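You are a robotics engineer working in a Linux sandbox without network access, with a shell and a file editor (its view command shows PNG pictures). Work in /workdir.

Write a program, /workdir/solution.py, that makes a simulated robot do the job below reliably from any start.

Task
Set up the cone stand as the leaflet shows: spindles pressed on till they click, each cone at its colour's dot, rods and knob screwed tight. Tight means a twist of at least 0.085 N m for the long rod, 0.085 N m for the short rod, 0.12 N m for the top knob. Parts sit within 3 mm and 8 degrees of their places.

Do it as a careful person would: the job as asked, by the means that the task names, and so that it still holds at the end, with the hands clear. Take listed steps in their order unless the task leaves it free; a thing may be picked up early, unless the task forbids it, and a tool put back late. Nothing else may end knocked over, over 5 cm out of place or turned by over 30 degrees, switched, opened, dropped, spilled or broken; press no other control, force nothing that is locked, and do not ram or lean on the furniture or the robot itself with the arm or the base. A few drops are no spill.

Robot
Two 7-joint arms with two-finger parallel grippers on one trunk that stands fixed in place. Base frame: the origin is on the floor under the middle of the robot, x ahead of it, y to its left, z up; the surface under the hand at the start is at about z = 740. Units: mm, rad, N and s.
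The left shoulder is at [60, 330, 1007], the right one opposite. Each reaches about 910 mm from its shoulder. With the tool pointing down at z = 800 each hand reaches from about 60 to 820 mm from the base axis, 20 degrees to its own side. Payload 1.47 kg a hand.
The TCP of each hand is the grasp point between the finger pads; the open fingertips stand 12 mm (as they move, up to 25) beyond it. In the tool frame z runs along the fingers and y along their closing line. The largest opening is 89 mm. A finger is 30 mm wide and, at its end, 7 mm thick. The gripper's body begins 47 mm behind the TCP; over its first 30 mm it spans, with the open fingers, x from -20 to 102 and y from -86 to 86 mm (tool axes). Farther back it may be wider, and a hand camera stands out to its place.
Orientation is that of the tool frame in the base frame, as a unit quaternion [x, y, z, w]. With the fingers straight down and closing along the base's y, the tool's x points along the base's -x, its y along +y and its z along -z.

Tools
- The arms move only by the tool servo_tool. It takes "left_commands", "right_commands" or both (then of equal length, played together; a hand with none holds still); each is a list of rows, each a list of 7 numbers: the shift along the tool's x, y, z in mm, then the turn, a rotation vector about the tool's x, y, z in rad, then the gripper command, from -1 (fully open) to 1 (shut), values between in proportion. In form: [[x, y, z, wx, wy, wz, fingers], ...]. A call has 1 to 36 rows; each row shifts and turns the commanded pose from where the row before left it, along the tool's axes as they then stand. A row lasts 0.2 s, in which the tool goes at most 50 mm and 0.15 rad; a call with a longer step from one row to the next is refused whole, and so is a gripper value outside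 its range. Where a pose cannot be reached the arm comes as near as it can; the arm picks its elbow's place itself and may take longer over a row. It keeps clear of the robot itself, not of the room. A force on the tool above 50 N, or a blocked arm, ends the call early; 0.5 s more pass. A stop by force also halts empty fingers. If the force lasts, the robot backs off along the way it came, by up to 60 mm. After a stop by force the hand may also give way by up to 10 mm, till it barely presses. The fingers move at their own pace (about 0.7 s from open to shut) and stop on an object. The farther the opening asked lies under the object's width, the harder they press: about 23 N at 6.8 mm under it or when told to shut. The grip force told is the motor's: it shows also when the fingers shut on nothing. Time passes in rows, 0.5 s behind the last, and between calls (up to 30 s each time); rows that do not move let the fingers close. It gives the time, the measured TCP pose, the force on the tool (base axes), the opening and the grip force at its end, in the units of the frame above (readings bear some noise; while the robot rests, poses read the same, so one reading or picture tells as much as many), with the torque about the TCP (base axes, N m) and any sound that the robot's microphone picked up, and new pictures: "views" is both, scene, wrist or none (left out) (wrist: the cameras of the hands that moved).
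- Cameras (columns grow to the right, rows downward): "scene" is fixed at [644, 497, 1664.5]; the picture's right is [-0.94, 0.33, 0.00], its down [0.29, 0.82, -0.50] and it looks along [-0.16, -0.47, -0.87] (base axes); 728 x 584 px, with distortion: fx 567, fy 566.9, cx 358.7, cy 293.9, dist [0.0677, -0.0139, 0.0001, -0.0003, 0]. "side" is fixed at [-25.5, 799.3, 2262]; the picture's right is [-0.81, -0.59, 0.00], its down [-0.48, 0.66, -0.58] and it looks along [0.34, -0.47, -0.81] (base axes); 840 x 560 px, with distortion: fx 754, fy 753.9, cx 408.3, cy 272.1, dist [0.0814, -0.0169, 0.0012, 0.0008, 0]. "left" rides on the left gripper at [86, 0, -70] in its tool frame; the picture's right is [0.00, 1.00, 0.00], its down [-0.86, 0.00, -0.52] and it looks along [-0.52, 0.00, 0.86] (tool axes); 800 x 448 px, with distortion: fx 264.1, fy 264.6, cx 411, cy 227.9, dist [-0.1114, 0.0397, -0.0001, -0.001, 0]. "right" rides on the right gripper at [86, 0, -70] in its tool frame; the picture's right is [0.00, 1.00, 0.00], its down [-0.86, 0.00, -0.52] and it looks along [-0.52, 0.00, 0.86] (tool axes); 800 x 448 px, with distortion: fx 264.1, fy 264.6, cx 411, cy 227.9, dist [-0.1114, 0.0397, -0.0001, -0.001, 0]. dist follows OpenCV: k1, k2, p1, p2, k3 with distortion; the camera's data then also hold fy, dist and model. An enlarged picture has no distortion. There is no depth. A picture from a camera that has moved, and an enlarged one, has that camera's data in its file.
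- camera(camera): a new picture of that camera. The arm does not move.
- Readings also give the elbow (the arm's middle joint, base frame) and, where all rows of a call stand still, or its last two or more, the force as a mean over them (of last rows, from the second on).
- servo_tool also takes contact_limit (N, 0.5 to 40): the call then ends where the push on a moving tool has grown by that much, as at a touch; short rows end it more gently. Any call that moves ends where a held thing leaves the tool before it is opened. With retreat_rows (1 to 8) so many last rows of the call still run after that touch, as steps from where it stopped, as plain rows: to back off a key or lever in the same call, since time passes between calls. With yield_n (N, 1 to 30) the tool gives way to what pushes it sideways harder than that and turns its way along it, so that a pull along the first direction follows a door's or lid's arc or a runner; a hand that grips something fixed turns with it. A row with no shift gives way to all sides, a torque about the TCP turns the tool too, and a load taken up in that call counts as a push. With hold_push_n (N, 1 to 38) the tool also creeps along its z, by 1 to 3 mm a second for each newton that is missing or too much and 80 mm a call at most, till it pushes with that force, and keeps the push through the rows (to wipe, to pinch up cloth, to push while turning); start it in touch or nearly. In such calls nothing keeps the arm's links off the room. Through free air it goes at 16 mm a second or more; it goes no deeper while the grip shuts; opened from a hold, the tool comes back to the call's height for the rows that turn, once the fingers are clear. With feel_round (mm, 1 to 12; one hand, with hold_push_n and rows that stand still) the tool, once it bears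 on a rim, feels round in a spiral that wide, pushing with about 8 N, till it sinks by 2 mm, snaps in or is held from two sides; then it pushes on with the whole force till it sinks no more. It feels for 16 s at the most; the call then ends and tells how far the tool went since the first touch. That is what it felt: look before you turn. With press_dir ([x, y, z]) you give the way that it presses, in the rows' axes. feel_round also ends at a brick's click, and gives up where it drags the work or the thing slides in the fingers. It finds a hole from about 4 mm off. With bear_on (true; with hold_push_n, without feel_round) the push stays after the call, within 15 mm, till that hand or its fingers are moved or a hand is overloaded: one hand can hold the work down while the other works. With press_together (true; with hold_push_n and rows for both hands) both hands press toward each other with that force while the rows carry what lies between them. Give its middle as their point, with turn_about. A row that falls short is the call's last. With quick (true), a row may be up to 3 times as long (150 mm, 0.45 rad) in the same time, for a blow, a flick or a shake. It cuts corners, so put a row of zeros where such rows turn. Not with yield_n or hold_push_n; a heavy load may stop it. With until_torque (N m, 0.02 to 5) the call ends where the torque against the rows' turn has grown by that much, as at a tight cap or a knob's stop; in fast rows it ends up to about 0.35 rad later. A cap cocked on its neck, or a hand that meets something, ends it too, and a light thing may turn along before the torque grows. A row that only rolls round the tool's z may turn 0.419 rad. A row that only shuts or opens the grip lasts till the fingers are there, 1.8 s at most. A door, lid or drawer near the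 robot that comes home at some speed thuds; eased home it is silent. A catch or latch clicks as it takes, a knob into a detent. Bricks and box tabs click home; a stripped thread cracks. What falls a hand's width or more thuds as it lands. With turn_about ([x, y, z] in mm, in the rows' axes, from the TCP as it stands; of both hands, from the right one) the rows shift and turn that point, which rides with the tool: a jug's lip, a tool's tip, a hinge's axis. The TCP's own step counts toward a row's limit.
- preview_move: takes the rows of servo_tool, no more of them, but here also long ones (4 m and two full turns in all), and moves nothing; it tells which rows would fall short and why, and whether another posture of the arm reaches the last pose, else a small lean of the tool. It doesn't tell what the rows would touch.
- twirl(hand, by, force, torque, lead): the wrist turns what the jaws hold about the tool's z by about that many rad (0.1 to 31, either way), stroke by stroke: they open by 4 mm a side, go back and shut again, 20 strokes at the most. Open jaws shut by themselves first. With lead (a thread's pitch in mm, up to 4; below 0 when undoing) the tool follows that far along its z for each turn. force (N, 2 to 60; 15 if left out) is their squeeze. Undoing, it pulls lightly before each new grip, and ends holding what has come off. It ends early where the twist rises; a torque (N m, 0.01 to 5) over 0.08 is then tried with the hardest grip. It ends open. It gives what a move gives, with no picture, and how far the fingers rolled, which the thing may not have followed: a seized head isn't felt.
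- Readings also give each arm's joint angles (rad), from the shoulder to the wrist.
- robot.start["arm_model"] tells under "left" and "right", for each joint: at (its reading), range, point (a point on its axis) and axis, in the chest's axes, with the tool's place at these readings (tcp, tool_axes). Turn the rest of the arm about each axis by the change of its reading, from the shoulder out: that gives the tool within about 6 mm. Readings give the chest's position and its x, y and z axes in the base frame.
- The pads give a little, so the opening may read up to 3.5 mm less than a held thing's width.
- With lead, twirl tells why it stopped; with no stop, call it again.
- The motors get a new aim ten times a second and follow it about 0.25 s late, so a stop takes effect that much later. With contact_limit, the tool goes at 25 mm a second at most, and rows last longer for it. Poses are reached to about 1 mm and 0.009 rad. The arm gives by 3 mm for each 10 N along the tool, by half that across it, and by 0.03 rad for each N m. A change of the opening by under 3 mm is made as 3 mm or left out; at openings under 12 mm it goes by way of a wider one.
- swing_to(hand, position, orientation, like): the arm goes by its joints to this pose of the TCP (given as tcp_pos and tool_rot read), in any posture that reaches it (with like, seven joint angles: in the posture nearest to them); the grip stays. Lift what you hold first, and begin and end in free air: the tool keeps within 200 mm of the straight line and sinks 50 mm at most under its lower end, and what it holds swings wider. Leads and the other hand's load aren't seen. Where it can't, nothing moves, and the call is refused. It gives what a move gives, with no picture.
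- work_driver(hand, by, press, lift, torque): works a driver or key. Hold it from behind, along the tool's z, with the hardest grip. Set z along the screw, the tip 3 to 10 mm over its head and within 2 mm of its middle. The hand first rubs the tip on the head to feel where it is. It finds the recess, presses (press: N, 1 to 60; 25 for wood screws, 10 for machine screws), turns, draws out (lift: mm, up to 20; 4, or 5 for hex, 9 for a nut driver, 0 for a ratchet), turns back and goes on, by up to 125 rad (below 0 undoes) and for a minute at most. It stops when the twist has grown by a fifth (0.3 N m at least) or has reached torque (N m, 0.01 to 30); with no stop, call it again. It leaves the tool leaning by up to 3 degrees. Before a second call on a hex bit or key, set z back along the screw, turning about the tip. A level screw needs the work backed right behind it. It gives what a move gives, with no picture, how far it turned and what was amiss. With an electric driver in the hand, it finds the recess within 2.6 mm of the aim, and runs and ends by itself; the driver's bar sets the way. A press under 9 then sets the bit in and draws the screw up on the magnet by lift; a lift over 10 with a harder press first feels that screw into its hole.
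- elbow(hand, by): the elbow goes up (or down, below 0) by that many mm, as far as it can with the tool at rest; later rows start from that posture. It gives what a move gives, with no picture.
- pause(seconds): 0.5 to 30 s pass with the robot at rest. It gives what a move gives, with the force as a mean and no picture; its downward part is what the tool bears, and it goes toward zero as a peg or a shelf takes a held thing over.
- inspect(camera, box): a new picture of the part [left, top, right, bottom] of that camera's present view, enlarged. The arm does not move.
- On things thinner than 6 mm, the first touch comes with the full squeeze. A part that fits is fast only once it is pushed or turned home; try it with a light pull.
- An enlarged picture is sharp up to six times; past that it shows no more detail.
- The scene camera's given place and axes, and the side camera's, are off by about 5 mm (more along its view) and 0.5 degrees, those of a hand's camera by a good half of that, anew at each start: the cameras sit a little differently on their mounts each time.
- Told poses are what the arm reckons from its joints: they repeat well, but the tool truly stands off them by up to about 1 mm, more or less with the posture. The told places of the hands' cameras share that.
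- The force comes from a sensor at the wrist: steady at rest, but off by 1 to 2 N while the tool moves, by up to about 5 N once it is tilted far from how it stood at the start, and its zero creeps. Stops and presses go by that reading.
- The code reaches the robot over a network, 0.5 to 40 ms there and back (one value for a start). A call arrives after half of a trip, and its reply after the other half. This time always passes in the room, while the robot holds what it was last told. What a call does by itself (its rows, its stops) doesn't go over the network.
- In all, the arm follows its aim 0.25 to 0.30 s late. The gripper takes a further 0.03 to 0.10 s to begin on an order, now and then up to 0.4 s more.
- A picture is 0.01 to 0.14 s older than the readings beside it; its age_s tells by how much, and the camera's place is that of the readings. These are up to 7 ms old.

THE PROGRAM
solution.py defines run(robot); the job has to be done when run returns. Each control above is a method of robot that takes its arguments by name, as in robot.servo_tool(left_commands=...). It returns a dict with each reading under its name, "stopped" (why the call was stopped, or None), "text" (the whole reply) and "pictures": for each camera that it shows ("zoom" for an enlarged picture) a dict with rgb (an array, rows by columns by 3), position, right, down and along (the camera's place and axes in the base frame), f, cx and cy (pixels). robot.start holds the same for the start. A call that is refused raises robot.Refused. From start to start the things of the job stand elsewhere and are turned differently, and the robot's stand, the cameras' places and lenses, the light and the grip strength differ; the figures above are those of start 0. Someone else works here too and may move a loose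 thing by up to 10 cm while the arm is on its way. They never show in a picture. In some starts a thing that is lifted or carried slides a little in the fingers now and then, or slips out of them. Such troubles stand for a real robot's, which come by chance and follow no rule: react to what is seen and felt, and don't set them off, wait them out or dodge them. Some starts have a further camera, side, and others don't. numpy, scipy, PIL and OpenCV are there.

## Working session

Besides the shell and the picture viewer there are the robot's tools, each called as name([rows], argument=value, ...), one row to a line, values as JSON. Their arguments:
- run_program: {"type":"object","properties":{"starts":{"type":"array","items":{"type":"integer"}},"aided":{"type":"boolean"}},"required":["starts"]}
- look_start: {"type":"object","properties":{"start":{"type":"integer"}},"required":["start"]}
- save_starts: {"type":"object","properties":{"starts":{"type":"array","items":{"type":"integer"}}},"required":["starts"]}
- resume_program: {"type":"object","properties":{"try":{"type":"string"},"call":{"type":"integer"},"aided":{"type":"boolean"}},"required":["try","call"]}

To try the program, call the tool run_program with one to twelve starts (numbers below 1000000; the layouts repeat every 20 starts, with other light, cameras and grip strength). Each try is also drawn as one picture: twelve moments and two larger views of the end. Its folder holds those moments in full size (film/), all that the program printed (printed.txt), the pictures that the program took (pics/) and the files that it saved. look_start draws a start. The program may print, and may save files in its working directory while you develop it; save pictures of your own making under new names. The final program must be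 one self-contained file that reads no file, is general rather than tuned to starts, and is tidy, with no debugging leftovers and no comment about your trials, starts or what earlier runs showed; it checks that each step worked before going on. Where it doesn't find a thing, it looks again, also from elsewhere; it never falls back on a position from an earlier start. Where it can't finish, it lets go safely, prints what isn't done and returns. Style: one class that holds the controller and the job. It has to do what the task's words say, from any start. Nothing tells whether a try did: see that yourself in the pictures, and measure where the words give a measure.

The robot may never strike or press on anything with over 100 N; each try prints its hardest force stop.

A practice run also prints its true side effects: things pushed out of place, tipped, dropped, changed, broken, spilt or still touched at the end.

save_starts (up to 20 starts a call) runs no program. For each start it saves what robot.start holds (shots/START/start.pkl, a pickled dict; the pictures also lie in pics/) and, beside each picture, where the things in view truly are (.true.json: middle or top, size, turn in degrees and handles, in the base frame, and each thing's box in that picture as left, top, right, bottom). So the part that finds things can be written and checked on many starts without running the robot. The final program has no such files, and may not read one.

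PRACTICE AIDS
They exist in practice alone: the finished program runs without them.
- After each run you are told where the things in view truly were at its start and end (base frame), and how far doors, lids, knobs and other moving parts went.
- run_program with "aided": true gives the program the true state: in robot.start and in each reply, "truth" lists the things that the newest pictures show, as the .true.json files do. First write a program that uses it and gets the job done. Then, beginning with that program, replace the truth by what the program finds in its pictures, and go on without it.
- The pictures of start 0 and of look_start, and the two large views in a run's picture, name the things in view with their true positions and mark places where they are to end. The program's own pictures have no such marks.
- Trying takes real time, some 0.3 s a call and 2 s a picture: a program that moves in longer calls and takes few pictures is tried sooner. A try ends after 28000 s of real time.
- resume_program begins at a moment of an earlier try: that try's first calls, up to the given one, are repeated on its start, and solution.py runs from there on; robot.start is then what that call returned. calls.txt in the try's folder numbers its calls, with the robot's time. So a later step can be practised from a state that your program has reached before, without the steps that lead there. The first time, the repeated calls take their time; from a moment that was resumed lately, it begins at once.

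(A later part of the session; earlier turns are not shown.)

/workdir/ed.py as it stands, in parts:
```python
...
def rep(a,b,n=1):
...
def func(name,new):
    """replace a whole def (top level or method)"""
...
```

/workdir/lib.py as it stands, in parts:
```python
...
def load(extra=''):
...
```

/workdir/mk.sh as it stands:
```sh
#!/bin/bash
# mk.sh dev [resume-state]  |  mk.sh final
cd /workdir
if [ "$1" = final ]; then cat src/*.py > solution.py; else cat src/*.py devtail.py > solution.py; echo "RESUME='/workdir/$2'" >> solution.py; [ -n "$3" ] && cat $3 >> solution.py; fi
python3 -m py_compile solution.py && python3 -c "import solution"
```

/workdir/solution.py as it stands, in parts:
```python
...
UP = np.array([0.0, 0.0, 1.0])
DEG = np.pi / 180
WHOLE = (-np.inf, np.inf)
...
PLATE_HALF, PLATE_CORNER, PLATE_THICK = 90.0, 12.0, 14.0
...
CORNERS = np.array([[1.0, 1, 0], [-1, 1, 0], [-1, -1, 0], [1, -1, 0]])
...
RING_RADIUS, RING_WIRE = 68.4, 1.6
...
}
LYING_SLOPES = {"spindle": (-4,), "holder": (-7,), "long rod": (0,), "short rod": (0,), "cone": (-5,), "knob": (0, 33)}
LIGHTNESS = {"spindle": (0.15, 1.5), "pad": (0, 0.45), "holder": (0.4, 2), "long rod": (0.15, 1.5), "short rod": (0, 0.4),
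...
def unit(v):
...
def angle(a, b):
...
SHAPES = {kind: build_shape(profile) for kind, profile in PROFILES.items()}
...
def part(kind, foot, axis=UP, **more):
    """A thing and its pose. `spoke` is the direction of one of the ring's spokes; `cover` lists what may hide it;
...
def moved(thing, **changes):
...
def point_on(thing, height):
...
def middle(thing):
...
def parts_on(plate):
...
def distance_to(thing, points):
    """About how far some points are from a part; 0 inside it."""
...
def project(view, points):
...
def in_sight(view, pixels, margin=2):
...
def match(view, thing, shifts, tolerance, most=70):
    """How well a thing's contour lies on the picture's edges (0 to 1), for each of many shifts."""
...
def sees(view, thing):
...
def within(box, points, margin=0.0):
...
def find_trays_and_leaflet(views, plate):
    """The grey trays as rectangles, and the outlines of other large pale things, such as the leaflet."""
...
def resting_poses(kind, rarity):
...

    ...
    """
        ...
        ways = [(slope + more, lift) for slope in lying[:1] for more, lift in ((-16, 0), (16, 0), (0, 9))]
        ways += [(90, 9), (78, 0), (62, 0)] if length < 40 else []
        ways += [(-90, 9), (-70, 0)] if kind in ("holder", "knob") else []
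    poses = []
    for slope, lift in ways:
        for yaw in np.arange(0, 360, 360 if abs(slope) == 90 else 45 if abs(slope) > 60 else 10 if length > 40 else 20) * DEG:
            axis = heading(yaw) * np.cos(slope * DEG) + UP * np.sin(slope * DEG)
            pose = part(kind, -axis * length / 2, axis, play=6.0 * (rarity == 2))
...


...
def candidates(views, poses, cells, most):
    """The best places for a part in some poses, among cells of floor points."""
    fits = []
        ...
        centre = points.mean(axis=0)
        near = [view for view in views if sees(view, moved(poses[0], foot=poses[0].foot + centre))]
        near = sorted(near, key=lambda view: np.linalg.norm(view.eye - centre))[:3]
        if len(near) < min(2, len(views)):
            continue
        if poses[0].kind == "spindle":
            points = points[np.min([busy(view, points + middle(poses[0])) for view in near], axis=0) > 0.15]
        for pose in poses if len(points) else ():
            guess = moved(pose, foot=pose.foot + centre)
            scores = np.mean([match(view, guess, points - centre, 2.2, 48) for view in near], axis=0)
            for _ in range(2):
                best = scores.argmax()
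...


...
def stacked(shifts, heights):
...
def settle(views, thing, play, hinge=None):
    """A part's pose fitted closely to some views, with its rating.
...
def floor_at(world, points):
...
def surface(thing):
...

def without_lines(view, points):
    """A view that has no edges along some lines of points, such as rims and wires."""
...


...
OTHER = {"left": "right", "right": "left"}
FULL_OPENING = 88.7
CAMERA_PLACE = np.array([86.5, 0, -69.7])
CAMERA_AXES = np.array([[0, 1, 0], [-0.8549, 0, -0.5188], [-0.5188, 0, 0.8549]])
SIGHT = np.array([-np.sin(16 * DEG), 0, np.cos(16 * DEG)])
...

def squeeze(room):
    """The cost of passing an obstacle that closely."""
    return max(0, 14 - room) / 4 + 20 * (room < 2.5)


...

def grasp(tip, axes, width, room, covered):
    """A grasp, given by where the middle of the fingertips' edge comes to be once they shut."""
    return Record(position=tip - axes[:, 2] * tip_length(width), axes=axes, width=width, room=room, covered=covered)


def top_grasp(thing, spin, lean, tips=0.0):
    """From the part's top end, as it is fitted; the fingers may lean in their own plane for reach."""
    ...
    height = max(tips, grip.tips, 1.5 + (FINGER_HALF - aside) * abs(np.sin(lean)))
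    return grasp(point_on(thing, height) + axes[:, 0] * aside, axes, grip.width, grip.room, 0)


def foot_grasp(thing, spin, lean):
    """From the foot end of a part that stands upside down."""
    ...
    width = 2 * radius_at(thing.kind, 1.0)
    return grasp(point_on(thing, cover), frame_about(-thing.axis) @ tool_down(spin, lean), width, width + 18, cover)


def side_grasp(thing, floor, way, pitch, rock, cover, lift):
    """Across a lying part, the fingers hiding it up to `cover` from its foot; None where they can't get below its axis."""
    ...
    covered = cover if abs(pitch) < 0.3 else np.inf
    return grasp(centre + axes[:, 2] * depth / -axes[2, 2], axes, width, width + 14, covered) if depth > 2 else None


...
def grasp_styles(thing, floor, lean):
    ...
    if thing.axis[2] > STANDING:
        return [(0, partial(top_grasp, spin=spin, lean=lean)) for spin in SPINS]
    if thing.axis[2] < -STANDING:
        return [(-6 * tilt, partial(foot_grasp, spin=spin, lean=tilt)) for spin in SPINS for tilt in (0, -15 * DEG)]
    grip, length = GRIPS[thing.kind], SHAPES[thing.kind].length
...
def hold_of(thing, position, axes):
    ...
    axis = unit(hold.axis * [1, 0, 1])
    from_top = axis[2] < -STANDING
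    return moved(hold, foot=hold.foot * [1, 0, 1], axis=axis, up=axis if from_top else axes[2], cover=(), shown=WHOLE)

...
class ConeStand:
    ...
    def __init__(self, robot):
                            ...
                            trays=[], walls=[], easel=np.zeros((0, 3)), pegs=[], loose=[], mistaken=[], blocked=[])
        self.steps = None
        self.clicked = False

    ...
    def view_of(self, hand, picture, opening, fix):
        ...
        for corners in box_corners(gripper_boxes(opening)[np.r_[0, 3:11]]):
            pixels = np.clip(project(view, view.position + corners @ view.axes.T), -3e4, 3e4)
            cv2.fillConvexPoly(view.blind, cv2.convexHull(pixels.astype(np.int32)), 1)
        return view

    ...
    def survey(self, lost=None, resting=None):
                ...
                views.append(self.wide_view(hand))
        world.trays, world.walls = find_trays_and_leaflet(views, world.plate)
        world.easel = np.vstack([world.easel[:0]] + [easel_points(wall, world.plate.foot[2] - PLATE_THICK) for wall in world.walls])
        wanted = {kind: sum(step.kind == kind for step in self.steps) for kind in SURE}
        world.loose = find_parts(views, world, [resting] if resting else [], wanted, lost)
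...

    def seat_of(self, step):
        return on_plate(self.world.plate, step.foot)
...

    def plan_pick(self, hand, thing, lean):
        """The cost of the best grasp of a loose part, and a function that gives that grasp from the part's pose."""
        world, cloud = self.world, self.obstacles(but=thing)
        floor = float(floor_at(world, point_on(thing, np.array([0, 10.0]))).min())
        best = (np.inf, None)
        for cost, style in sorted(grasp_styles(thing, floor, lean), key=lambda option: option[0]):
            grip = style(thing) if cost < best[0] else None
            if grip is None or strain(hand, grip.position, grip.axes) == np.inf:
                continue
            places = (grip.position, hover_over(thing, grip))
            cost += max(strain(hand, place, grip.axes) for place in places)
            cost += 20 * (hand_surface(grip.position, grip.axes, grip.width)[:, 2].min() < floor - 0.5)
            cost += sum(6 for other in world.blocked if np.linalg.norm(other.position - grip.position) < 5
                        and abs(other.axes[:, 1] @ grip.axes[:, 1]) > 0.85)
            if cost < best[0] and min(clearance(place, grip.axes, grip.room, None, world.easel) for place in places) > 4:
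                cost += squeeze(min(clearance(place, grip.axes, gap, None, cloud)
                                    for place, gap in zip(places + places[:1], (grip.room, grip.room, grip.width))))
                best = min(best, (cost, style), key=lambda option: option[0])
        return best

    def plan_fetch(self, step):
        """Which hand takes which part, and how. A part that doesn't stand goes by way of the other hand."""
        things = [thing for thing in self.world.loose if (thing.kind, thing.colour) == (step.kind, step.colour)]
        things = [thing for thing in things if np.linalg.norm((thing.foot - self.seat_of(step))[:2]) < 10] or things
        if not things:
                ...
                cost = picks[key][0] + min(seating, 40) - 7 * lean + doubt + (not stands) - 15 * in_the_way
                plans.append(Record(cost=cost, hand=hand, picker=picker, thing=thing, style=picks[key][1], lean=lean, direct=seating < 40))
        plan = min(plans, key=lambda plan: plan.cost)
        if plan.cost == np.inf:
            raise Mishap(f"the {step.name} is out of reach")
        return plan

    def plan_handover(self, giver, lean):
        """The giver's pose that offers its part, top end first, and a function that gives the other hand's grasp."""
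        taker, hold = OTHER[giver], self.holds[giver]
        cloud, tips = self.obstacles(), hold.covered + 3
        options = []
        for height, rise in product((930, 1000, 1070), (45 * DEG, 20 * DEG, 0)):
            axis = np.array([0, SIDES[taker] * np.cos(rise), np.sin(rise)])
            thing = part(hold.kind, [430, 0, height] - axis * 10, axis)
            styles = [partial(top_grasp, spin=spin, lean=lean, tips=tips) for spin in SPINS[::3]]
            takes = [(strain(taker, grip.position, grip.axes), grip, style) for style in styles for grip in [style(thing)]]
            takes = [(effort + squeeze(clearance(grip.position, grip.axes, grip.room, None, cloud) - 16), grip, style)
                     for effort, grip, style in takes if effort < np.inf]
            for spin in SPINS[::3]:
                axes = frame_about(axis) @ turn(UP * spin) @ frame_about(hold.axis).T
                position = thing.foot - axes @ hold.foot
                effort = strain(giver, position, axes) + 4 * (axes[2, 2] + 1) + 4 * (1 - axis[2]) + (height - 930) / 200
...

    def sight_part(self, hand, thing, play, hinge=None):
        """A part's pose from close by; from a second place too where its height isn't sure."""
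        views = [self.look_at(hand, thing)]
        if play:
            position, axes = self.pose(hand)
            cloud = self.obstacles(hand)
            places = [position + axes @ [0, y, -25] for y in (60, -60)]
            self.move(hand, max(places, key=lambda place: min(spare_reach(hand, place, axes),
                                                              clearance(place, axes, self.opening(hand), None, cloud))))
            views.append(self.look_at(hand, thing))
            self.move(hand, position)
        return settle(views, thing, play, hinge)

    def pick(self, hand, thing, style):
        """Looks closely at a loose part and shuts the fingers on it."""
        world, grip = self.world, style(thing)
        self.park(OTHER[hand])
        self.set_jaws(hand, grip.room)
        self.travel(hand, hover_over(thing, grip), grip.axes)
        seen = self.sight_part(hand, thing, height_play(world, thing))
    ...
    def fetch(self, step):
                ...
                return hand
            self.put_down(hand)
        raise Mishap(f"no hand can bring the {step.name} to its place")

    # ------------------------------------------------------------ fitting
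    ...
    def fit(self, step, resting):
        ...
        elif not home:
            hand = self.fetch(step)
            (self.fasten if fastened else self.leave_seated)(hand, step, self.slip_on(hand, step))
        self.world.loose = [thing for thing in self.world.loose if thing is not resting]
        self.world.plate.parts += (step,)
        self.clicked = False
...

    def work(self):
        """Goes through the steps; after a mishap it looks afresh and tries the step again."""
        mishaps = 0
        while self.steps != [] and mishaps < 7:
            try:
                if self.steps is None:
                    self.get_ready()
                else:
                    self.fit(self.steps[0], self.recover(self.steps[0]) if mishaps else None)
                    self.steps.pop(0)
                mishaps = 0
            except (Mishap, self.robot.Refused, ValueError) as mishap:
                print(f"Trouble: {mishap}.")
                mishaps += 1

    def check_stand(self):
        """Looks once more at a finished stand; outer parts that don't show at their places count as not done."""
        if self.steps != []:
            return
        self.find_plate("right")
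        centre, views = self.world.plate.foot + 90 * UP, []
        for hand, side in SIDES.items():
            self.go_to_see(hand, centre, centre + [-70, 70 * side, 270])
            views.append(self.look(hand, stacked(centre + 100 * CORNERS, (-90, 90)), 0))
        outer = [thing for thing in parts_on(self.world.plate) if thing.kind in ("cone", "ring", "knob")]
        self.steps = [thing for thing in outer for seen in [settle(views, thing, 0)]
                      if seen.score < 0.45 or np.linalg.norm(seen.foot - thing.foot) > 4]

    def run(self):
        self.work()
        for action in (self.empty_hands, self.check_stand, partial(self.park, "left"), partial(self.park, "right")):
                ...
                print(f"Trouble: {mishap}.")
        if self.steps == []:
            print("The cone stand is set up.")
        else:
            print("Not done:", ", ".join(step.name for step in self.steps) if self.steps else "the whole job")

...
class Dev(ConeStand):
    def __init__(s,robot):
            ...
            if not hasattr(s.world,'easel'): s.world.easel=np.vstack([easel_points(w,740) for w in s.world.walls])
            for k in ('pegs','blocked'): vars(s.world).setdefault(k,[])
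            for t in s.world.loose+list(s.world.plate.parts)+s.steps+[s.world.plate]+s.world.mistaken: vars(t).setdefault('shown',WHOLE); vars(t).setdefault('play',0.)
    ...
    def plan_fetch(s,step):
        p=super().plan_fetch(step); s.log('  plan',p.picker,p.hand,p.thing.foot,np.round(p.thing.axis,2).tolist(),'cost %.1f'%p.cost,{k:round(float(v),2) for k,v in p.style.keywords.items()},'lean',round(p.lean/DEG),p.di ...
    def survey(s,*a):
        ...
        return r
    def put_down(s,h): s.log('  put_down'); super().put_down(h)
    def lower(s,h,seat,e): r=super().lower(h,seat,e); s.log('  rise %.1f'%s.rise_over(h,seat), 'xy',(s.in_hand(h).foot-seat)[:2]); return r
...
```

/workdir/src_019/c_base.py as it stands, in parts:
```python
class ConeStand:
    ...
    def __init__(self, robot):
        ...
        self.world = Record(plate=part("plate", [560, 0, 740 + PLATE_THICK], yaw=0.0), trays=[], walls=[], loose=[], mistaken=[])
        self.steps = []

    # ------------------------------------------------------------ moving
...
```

View /workdir/pics/a.png

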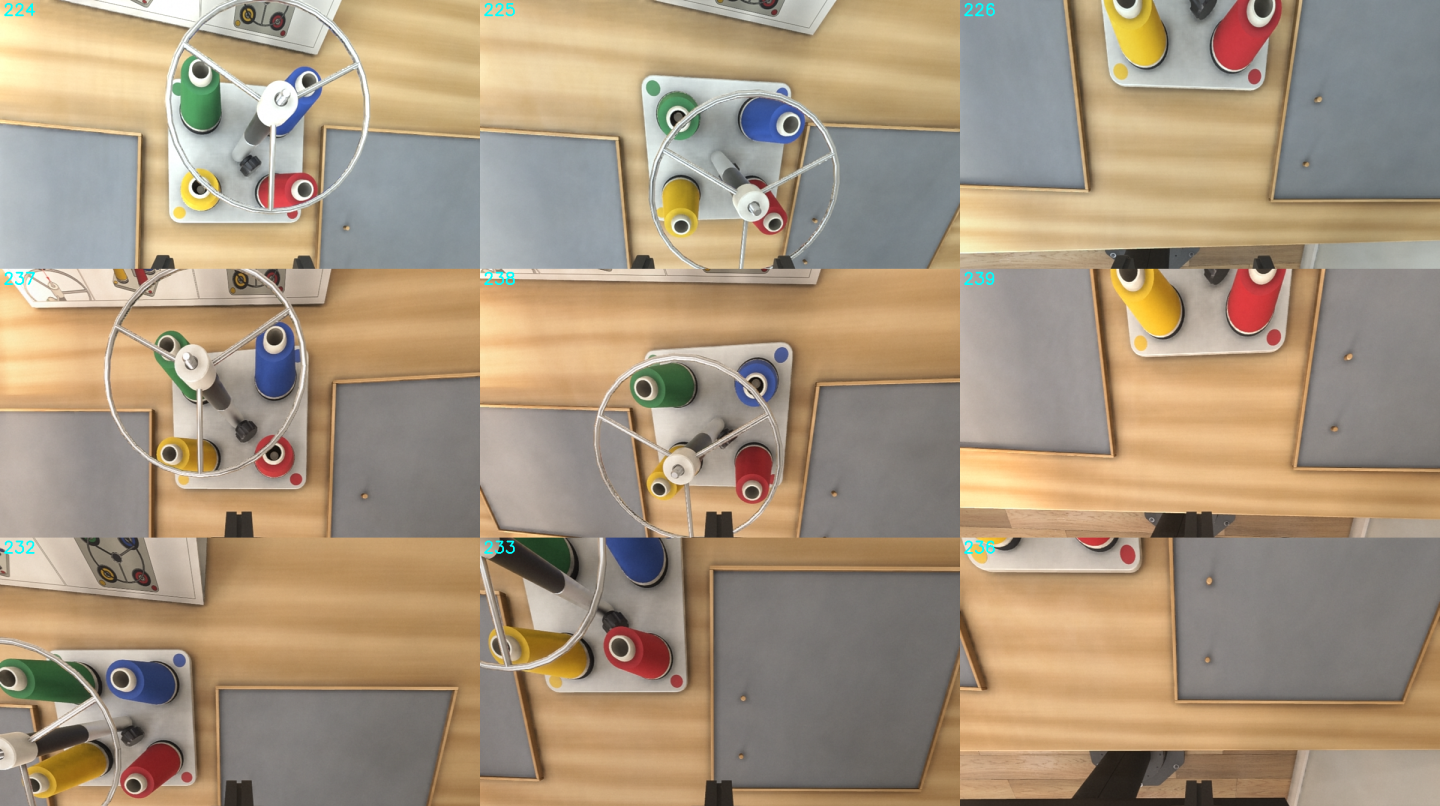

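```bash
cd /workdir; cp -r src src_028; cp solution.py sol_028.py; cat > e.py <<'EOF'
from ed import *
# ---- finding
rep('''"cone": (-5,), "knob": (0, 33)}''','''"cone": (-5,), "knob": (0, 33),
                "pad": (0,)}''')
rep('''        ways += [(90, 9), (78, 0), (62, 0)] if length < 40 else []
''','''        ways += [(90, 9), (78, 0), (62, 0)] if length < 40 else [(79, 0), (68, 0)] if kind == "cone" else []
''')
rep('''        for yaw in np.arange(0, 360, 360 if abs(slope) == 90 else 45 if abs(slope) > 60 else 10 if length > 40 else 20) * DEG:
''','''        spacing = 360 if abs(slope) == 90 else (10 if length > 40 else 20) * (2 if abs(slope) > 60 else 1)
        for yaw in np.arange(0, 360, spacing) * DEG:
''')
rep('''    """The best places for a part in some poses, among cells of floor points."""''','''    """The best places for a part in some poses, among cells of floor points. A cell that is partly hidden gets more views."""''')
rep('''        near = [view for view in views if sees(view, moved(poses[0], foot=poses[0].foot + centre))]
        near = sorted(near, key=lambda view: np.linalg.norm(view.eye - centre))[:3]
''','''        shares = [(in_sight(view, project(view, points[::7] + middle(poses[0]))).mean(), view)
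                  for view in sorted(views, key=lambda view: np.linalg.norm(view.eye - centre))]
        shares = [(share, view) for share, view in shares if share > 0.35]
        near = [view for _, view in shares[:3 if all(share > 0.9 for share, _ in shares[:3]) else 5]]
''')
rep('for view in near], axis=0) > 0.15]','for view in near[:3]], axis=0) > 0.15]')
rep('''            scores = np.mean([match(view, guess, points - centre, 2.2, 48) for view in near], axis=0)
''','''            scores = np.sort([match(view, guess, points - centre, 2.2, 48) for view in near], axis=0)[-3:].mean(axis=0)
''')
rep('''def without_lines(view, points):''','''def blot_out(view, points):
    """Marks the pixels that some convex thing covers as showing nothing."""
    cv2.fillConvexPoly(view.blind, cv2.convexHull(np.clip(project(view, points), -3e4, 3e4).astype(np.int32)), 1)


def without_lines(view, points):''')
rep('''            pixels = np.clip(project(view, view.position + corners @ view.axes.T), -3e4, 3e4)
            cv2.fillConvexPoly(view.blind, cv2.convexHull(pixels.astype(np.int32)), 1)
''','''            blot_out(view, view.position + corners @ view.axes.T)
''')
rep('''        world.trays, world.walls = find''','''        for view, thing in product(views, parts_on(world.plate)):
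            if SHAPES[thing.kind].length > 60 and sees_ahead(view, thing):
                blot_out(view, surface(thing))
        world.trays, world.walls = find''')
rep('''            if SHAPES[thing.kind].length > 60 and sees_ahead(view, thing):''','''            if SHAPES[thing.kind].length > 60:''')
# ---- grasps
func('grasp','''
def grasp(tip, axes, width, room, covered):
    """A grasp, given by where the middle of the fingertips' edge comes to be once they shut."""
    return Record(position=tip - axes[:, 2] * tip_length(width), axes=axes, width=width, room=room, covered=covered)
''')
rep('def top_grasp(thing, spin, lean, tips=0.0):','def top_grasp(thing, spin, lean, tips=0.0, narrow=0):')
rep('''point_on(thing, height) + axes[:, 0] * aside, axes, grip.width, grip.room, 0)''','''point_on(thing, height) - axes[:, 0] * aside * np.sign(lean), axes, grip.width, grip.room - narrow, 0)''')
rep('def foot_grasp(thing, spin, lean):','def foot_grasp(thing, spin, lean, narrow=0):')
rep('width, width + 18, cover)','width, width + 18 - narrow, cover)')
rep('def side_grasp(thing, floor, way, pitch, rock, cover, lift):','def side_grasp(thing, floor, way, pitch, rock, cover, lift, narrow=0):')
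rep('axes, width, width + 14, covered) if depth','axes, width, width + 14 - narrow, covered) if depth')
rep('''        return [(0, partial(top_grasp, spin=spin, lean=lean)) for spin in SPINS]
''','''        others = [(10 + 6 * abs(tilt), tilt) for tilt in np.array([-30, -15, 15, 30]) * DEG]
        return [(cost, partial(top_grasp, spin=spin, lean=tilt)) for cost, tilt in [(0, lean)] + others for spin in SPINS]
''')
rep('''for spin in SPINS for tilt in (0, -15 * DEG)]''','''for spin in SPINS for tilt in (0, -15 * DEG)]''')
rep('''        return [(-6 * tilt, partial(foot_grasp, spin=spin, lean=tilt)) for spin in SPINS for tilt in (0, -15 * DEG)]''',
'''        return [(6 * abs(tilt), partial(foot_grasp, spin=spin, lean=tilt)) for spin in SPINS for tilt in (0, -0.26, 0.26)]''')
rep('''    from_top = axis[2] < -STANDING
    return moved(hold, foot=hold.foot * [1, 0, 1], axis=axis, up=axis if from_top else axes[2], cover=(), shown=WHOLE)''',
'''    up = axis if axis[2] < -STANDING else axes[2]
    if thing.kind in ("pad", "ring") and axis[2] >= -STANDING:
        up = np.array([np.sign(axis[0] * -axis[2] + 1e-9) * 0.7, 0, -0.7]) / np.hypot(0.7, 0.7)
    return moved(hold, foot=hold.foot * [1, 0, 1], axis=axis, up=up, cover=(), shown=WHOLE)''')
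rep('''        up = np.array([np.sign(axis[0] * -axis[2] + 1e-9) * 0.7, 0, -0.7]) / np.hypot(0.7, 0.7)''','''        up = unit(np.array([np.copysign(0.85, -axis[0] * axis[2]), 0, -1]))''')
rep('''def squeeze(room):
    """The cost of passing an obstacle that closely."""
    return max(0, 14 - room) / 4 + 20 * (room < 2.5)''','''def squeeze(room):
    """The cost of passing an obstacle that closely."""
    return max(0, 14 - room) / 4 + CRAMPED * (room < 2.5)''')
rep('''FULL_OPENING = 88.7
''','''FULL_OPENING = 88.7
CRAMPED = 20
''')
func('plan_pick','''
    def plan_pick(self, hand, thing, lean):
        """The cost of the best grasp of a loose part, and a function that gives that grasp from the part's pose."""
        world, cloud = self.world, self.obstacles(but=thing)
        cloud = cloud[np.linalg.norm((cloud - thing.foot)[:, :2], axis=1) < 330]
        floor = float(floor_at(world, point_on(thing, np.array([0, 10.0]))).min())
        best = (np.inf, None)
        for cost, style in sorted(grasp_styles(thing, floor, lean), key=lambda option: option[0]):
            grip = style(thing) if cost < best[0] else None
            if grip is None or strain(hand, grip.position, grip.axes) == np.inf:
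                continue
            hover = hover_over(thing, grip)
            cost += max(strain(hand, place, grip.axes) for place in (grip.position, hover))
            cost += CRAMPED * (hand_surface(grip.position, grip.axes, grip.width)[:, 2].min() < floor - 0.5)
            cost += sum(8 for other in world.blocked if np.linalg.norm(other.position - grip.position) < 8
                        and abs(other.axes[:, 1] @ grip.axes[:, 1]) > 0.85)
            for narrow in (0, 8) if cost < best[0] else ():
                room = min(clearance(grip.position, grip.axes, gap, None, cloud) for gap in (grip.room - narrow, grip.width))
                if cost + narrow / 4 + squeeze(room) < best[0] and clearance(grip.position, grip.axes, grip.room, None, world.easel) > 4:
                    above = min(clearance(hover + UP * height, grip.axes, grip.room - narrow, None, cloud) for height in range(0, 150, 25))
                    total = cost + narrow / 4 + squeeze(min(room, above - 2)) if above > 3 else np.inf
                    best = min(best, (total, partial(style, narrow=narrow)), key=lambda option: option[0])
        return best
''')
rep('''                plans.append(Record(cost=cost, hand=hand, picker=picker, thing=thing, style=picks[key][1], lean=lean, direct=seating < 40))
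        plan = min(plans, key=lambda plan: plan.cost)
        if plan.cost == np.inf:
            raise Mishap(f"the {step.name} is out of reach")
        return plan
''','''                plans.append(Record(cost=cost, hand=hand, picker=picker, thing=thing, style=picks[key][1], lean=lean,
                                    cramped=picks[key][0] >= CRAMPED))
        return min(plans, key=lambda plan: plan.cost)

    def blocker_of(self, thing):
        """The part that is most in the way of the fingers at another one, and that lifts off; None if there's none."""
        points = surface(thing)
        gaps = [(distance_to(other, points).min(), other) for other in self.world.loose if other is not thing]
        for other in parts_on(self.world.plate):
            if other.kind == "cone":
                gaps.append((distance_to(other, points).min(), other))
            elif other.kind == "ring":
                gaps.append((np.linalg.norm((points - other.foot)[:, :2], axis=1).min() - 2 * RING_RADIUS, other))
        return min(gaps + [(45, None)], key=lambda option: option[0])[1]

    def can_seat(self, hand, step):
        """Whether a part is held so that it can be fitted; a part for the middle has to be straight in the hand."""
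        hold = self.holds[hand]
        held_well = angle(hold.axis, -UP) < (35 if step.kind in AT_CORNERS else 4) * DEG
        return held_well and self.plan_seating(hand, hold, step)[0] < 40
''')
func('sight_part','''
    def sight_part(self, hand, thing, play, hinge=None):
        """A part's pose from close by; from a second place too where its height isn't sure."""
        views = [self.look_at(hand, thing)]
        if play:
            (position, axes), cloud = self.pose(hand), self.obstacles(hand)

            def room(shift):
                way = [clearance(position + share * shift, axes, self.opening(hand), None, cloud) for share in (0.3, 0.6, 1)]
                return min(12, spare_reach(hand, position + shift, axes), *way)

            shifts = [axes @ shift for shift in ([0, 60, -25], [0, -60, -25], [0, 35, -35], [0, -35, -35], [50, 0, -25], [-40, 0, -25])]
            self.shift(hand, max(shifts + [50 * UP], key=room))
            views.append(self.look_at(hand, thing))
            self.move(hand, position)
        return settle(views, thing, play, hinge)
''')
rep('''        """Looks closely at a loose part and shuts the fingers on it."""
        world, grip = self.world, style(thing)
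''','''        """Looks closely at a loose part and shuts the fingers on it."""
        if style is None:
            raise Mishap(f"the {thing.kind} is out of reach")
        world, grip = self.world, style(thing)
''')
func('fetch','''
    def take(self, hand, thing, style):
        """Picks a part up and lifts it off whatever it stands on."""
        self.pick(hand, thing, style)
        on_a_seat = within(moved(self.world.plate, half=PLATE_HALF), thing.foot)
        if not self.lift(hand, max(30, (entry_of(thing.kind) + 12) * on_a_seat)):
            self.withdraw(hand, thing.kind, thing.foot)
            raise Mishap(f"the {thing.kind} is caught on something")

    def set_aside(self, thing):
        """Moves a part to a free spot. If it was fitted, that is to be done again."""
        world = self.world
        if not any(thing is other for other in world.loose):
            world.plate.parts = tuple(step for step in world.plate.parts if step.name != thing.name)
            world.loose.append(thing)
        _, style, hand = min(((*self.plan_pick(hand, thing, 0), hand) for hand in SIDES), key=lambda option: option[0])
        self.take(hand, thing, style)
        self.put_down(hand)

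    def fetch(self, step):
        """Gets a part into a hand that can fit it, by way of the table if need be.

        Gives that hand, or None if earlier steps had to be undone to get at the part.
        """
        set_aside = []
        for _ in range(7):
            plan = self.plan_fetch(step)
            blocker = self.blocker_of(plan.thing) if plan.cramped and len(set_aside) < 3 else None
            if blocker:
                self.set_aside(blocker)
                set_aside.append(blocker)
                continue
            hand = plan.picker
            self.take(hand, plan.thing, plan.style)
            if self.to_do()[0] is not step:
                return self.put_down(hand)
            if hand != plan.hand and can_pass(step.kind, self.holds[hand].covered):
                self.hand_over(hand, plan.lean)
                hand = plan.hand
            if self.can_seat(hand, step):
                return hand
            self.put_down(hand)
        raise Mishap(f"no hand can bring the {step.name} to its place")
''')
rep('''        set_aside = []
        for _ in range(7):''','''        cleared = 0
        for _ in range(7):''')
rep('len(set_aside) < 3','cleared < 3'); rep('                set_aside.append(blocker)\n','                cleared += 1\n')
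rep('''                return self.put_down(hand)
''','''                self.put_down(hand)
                return None
''')
rep('''            hand = self.fetch(step)
''','''            hand = self.fetch(step)
            if hand is None:
                return
''')
rep('''    def seat_of(self, step):''','''    def to_do(self):
        return [step for step in self.steps if step.name not in [done.name for done in self.world.plate.parts]]

    def seat_of(self, step):''')
rep('sum(step.kind == kind for step in self.steps)','sum(step.kind == kind for step in self.to_do())')
rep('        self.steps = None\n','        self.steps = []\n')
func('work','''
    def work(self):
        """Goes through the steps; after a mishap it looks afresh and tries the step again."""
        mishaps = 0
        for _ in range(70):
            try:
                if not self.steps:
                    self.get_ready()
                else:
                    step = self.to_do()[0]
                    self.fit(step, self.recover(step) if mishaps else None)
                mishaps = 0
            except (Mishap, self.robot.Refused, ValueError) as mishap:
                print(f"Trouble: {mishap}.")
                mishaps += 1
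            if mishaps == 7 or (self.steps and not self.to_do()):
                break
''')
func('check_stand','''
    def check_stand(self):
        """Looks once more at a finished stand; outer parts that don't show at their places count as not done."""
        if not self.steps or self.to_do():
            return
        self.find_plate("right")
        plate, views = self.world.plate, []
        centre = plate.foot + 90 * UP
        for hand, side in SIDES.items():
            self.go_to_see(hand, centre, centre + [-70, 70 * side, 270])
            views.append(self.look(hand, stacked(centre + 100 * CORNERS, (-90, 90)), 0))
        outer = [(thing, settle(views, thing, 0)) for thing in parts_on(plate) if thing.kind in ("cone", "ring", "knob")]
        wrong = [thing.name for thing, seen in outer if seen.score < 0.45 or np.linalg.norm(seen.foot - thing.foot) > 4]
        plate.parts = tuple(step for step in plate.parts if step.name not in wrong)
''')
rep('''        if self.steps == []:
            print("The cone stand is set up.")
        else:
            print("Not done:", ", ".join(step.name for step in self.steps) if self.steps else "the whole job")''',
'''        undone = [step.name for step in self.to_do()] if self.steps else ["the whole job"]
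        print(f"Not done: {', '.join(undone)}." if undone else "The cone stand is set up.")''')
rep(",'lean',round(p.lean/DEG),p.direct); return p",",'lean',round(p.lean/DEG),'CRAMPED'*bool(p.cramped)); return p")
rep("for k,v in p.style.keywords.items()}","for k,v in (p.style.keywords.items() if p.style else ())}")
rep("    def put_down(s,h):","    def set_aside(s,t): s.log('  set_aside',t.kind,t.colour or '',t.foot); super().set_aside(t)\n    def put_down(s,h):")
rep("            for k in ('pegs','blocked')","            s.steps=[p for p in s.world.plate.parts if p.name not in [t.name for t in s.steps]]+s.steps\n            for k in ('pegs','blocked')")
EOF
python3 e.py && ./mk.sh dev; cat > t23.py <<'EOF'
"""offline survey: t23.py module run snapshot-after lost"""
import sys,pickle,time,glob,re,importlib,numpy as np
S=importlib.import_module(sys.argv[1])
for arg in sys.argv[2:]:
    run,start,lost=arg.split(':'); start=int(start); lost=lost or None
    st=min(n for n in [int(f.split('/')[-1][:-4]) for f in glob.glob(f'runs/{run}/st/*.pkl')] if n>start)
    d=pickle.load(open(f'runs/{run}/st/{st}.pkl','rb')); c=S.ConeStand.__new__(S.ConeStand); c.__dict__.update(d); views=[]
    for f in sorted(glob.glob(f'runs/{run}/v/[0-9]*.pkl')):
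        hand,pic,op,fix,white,hold,truth,n=pickle.load(open(f,'rb'))
        if start<n<=st: pic['rgb']=S.cv2.imdecode(pic['rgb'],1); views.append(c.view_of(hand,pic,op,fix))
    if hasattr(S,'blot_out'):
        for v in views:
            for t in S.parts_on(c.world.plate):
                if S.SHAPES[t.kind].length>60: S.blot_out(v,S.surface(t))
    t=time.time(); old=c.world.loose
    c.world.trays,c.world.walls=S.find_trays_and_leaflet(views,c.world.plate)
    done=[p.name for p in c.world.plate.parts]
    L=S.find_parts(views,c.world,[],{k:sum(s.kind==k and s.name not in done for s in c.steps) for k in S.SURE},lost)
    new=[x for x in L if not any(o.kind==x.kind and np.linalg.norm(o.foot-x.foot)<2.5 for o in old)]; gone=[x for x in old if not any(o.kind==x.kind and np.linalg.norm(o.foot-x.foot)<2.5 for o in L)]
    fmt=lambda T:[(x.kind,x.foot.round().tolist(),x.axis.round(2).tolist(),round(x.score,2)) for x in T]
    print(arg,len(views),'trays',len(c.world.trays),'%.0fs'%(time.time()-t),len(L),'new',fmt(new),'gone',fmt(gone),flush=True)
EOF
export OMP_NUM_THREADS=1; (python3 t23.py solution 028_start7:1353:knob 028_start13:1101:cone 028_start3:2112:knob 028_start1:2653:knob 028_start1:2484:knob 028_start3:1961:knob > o0.txt 2>&1 &  python3 t23.py solution 028_start{1,3,4,7,11,13,17}:58: 026_start{0,5,8,12,14,19}:58: > o1.txt 2>&1; wait); cat o0.txt o1.txt | cut -c1-260
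```

```text
028_start7:1353:knob 26 trays 2 54s 0 new [] gone []
028_start13:1101:cone 26 trays 3 103s 4 new [('cone', [479.0, -105.0, 749.0], [-0.0, 0.36, 0.93], 0.95)] gone []
028_start3:2112:knob 26 trays 2 52s 1 new [('knob', [605.0, 90.0, 762.0], [0.4, 0.86, 0.32], 0.61)] gone []
028_start1:2653:knob 26 trays 2 54s 1 new [('knob', [447.0, -134.0, 750.0], [0.34, -0.89, 0.31], 0.65)] gone []
028_start1:2484:knob 26 trays 2 54s 1 new [] gone []
028_start3:1961:knob 26 trays 2 21s 1 new [] gone []
028_start1:58: 16 trays 2 19s 20 new [] gone []
028_start3:58: 16 trays 2 19s 20 new [] gone []
028_start4:58: 16 trays 2 20s 20 new [('spindle', [479.0, 239.0, 755.0], [-0.38, -0.92, -0.02], 0.64)] gone [('spindle', [478.0, 240.0, 753.0], [-0.36, -0.93, 0.03], 0.6)]
028_start7:58: 16 trays 2 18s 20 new [] gone []
028_start11:58: 16 trays 2 18s 20 new [] gone []
028_start13:58: 16 trays 2 19s 20 new [] gone []
028_start17:58: 16 trays 2 22s 20 new [] gone []
026_start0:58: 16 trays 2 19s 20 new [] gone []
026_start5:58: 16 trays 2 18s 20 new [] gone []
026_start8:58: 16 trays 2 19s 20 new [] gone []
026_start12:58: 16 trays 2 17s 20 new [] gone []
026_start14:58: 16 trays 2 18s 20 new [] gone []
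026_start19:58: 16 trays 2 18s 20 new [] gone []
```

```bash
cd /workdir && ls && wc -l src/*.py && cat mk.sh && ls runs | tail -30
```

```text
__pycache__
cal.py
cal1.pkl
dev.py
devtail.py
e.py
e1.py
e2.py
e3.py
e4.py
ed.py
end.py
fake.py
lg
lib.py
mk.sh
mont.py
o0.txt
o1.txt
pics
runs
shapefit.py
shots
slips.py
sol_028.py
solution.py
src
src_019
src_025
src_028
start0
t0.py
t1.py
t10.py
t11.py
t12.py
t13.py
t14.py
t15.py
t16.py
t17.py
t18.py
t19.py
t2.py
t20.py
t21.py
t22.py
t23.py
t3.py
t4.py
t5.py
t6.py
t7.py
t8.py
t9.py
viz.py
vw.py
x.py
   444 src/a_vision.py
   305 src/a_wfind.py
   311 src/b_arm.py
   215 src/c_base.py
   616 src/d_job.py
  1891 total
#!/bin/bash
# mk.sh dev [resume-state]  |  mk.sh final
cd /workdir
if [ "$1" = final ]; then cat src/*.py > solution.py; else cat src/*.py devtail.py > solution.py; echo "RESUME='/workdir/$2'" >> solution.py; [ -n "$3" ] && cat $3 >> solution.py; fi
python3 -m py_compile solution.py && python3 -c "import solution"
022_start13
022_start14
022_start15
022_start8
022_start9
023_start8
024_start8
025_start10
025_start12
025_start14
025_start16
025_start17
025_start18
025_start19
025_start9
026_start0
026_start12
026_start14
026_start19
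026_start5
026_start8
027_start2
027_start6
028_start1
028_start11
028_start13
028_start17
028_start3
028_start4
028_start7
```

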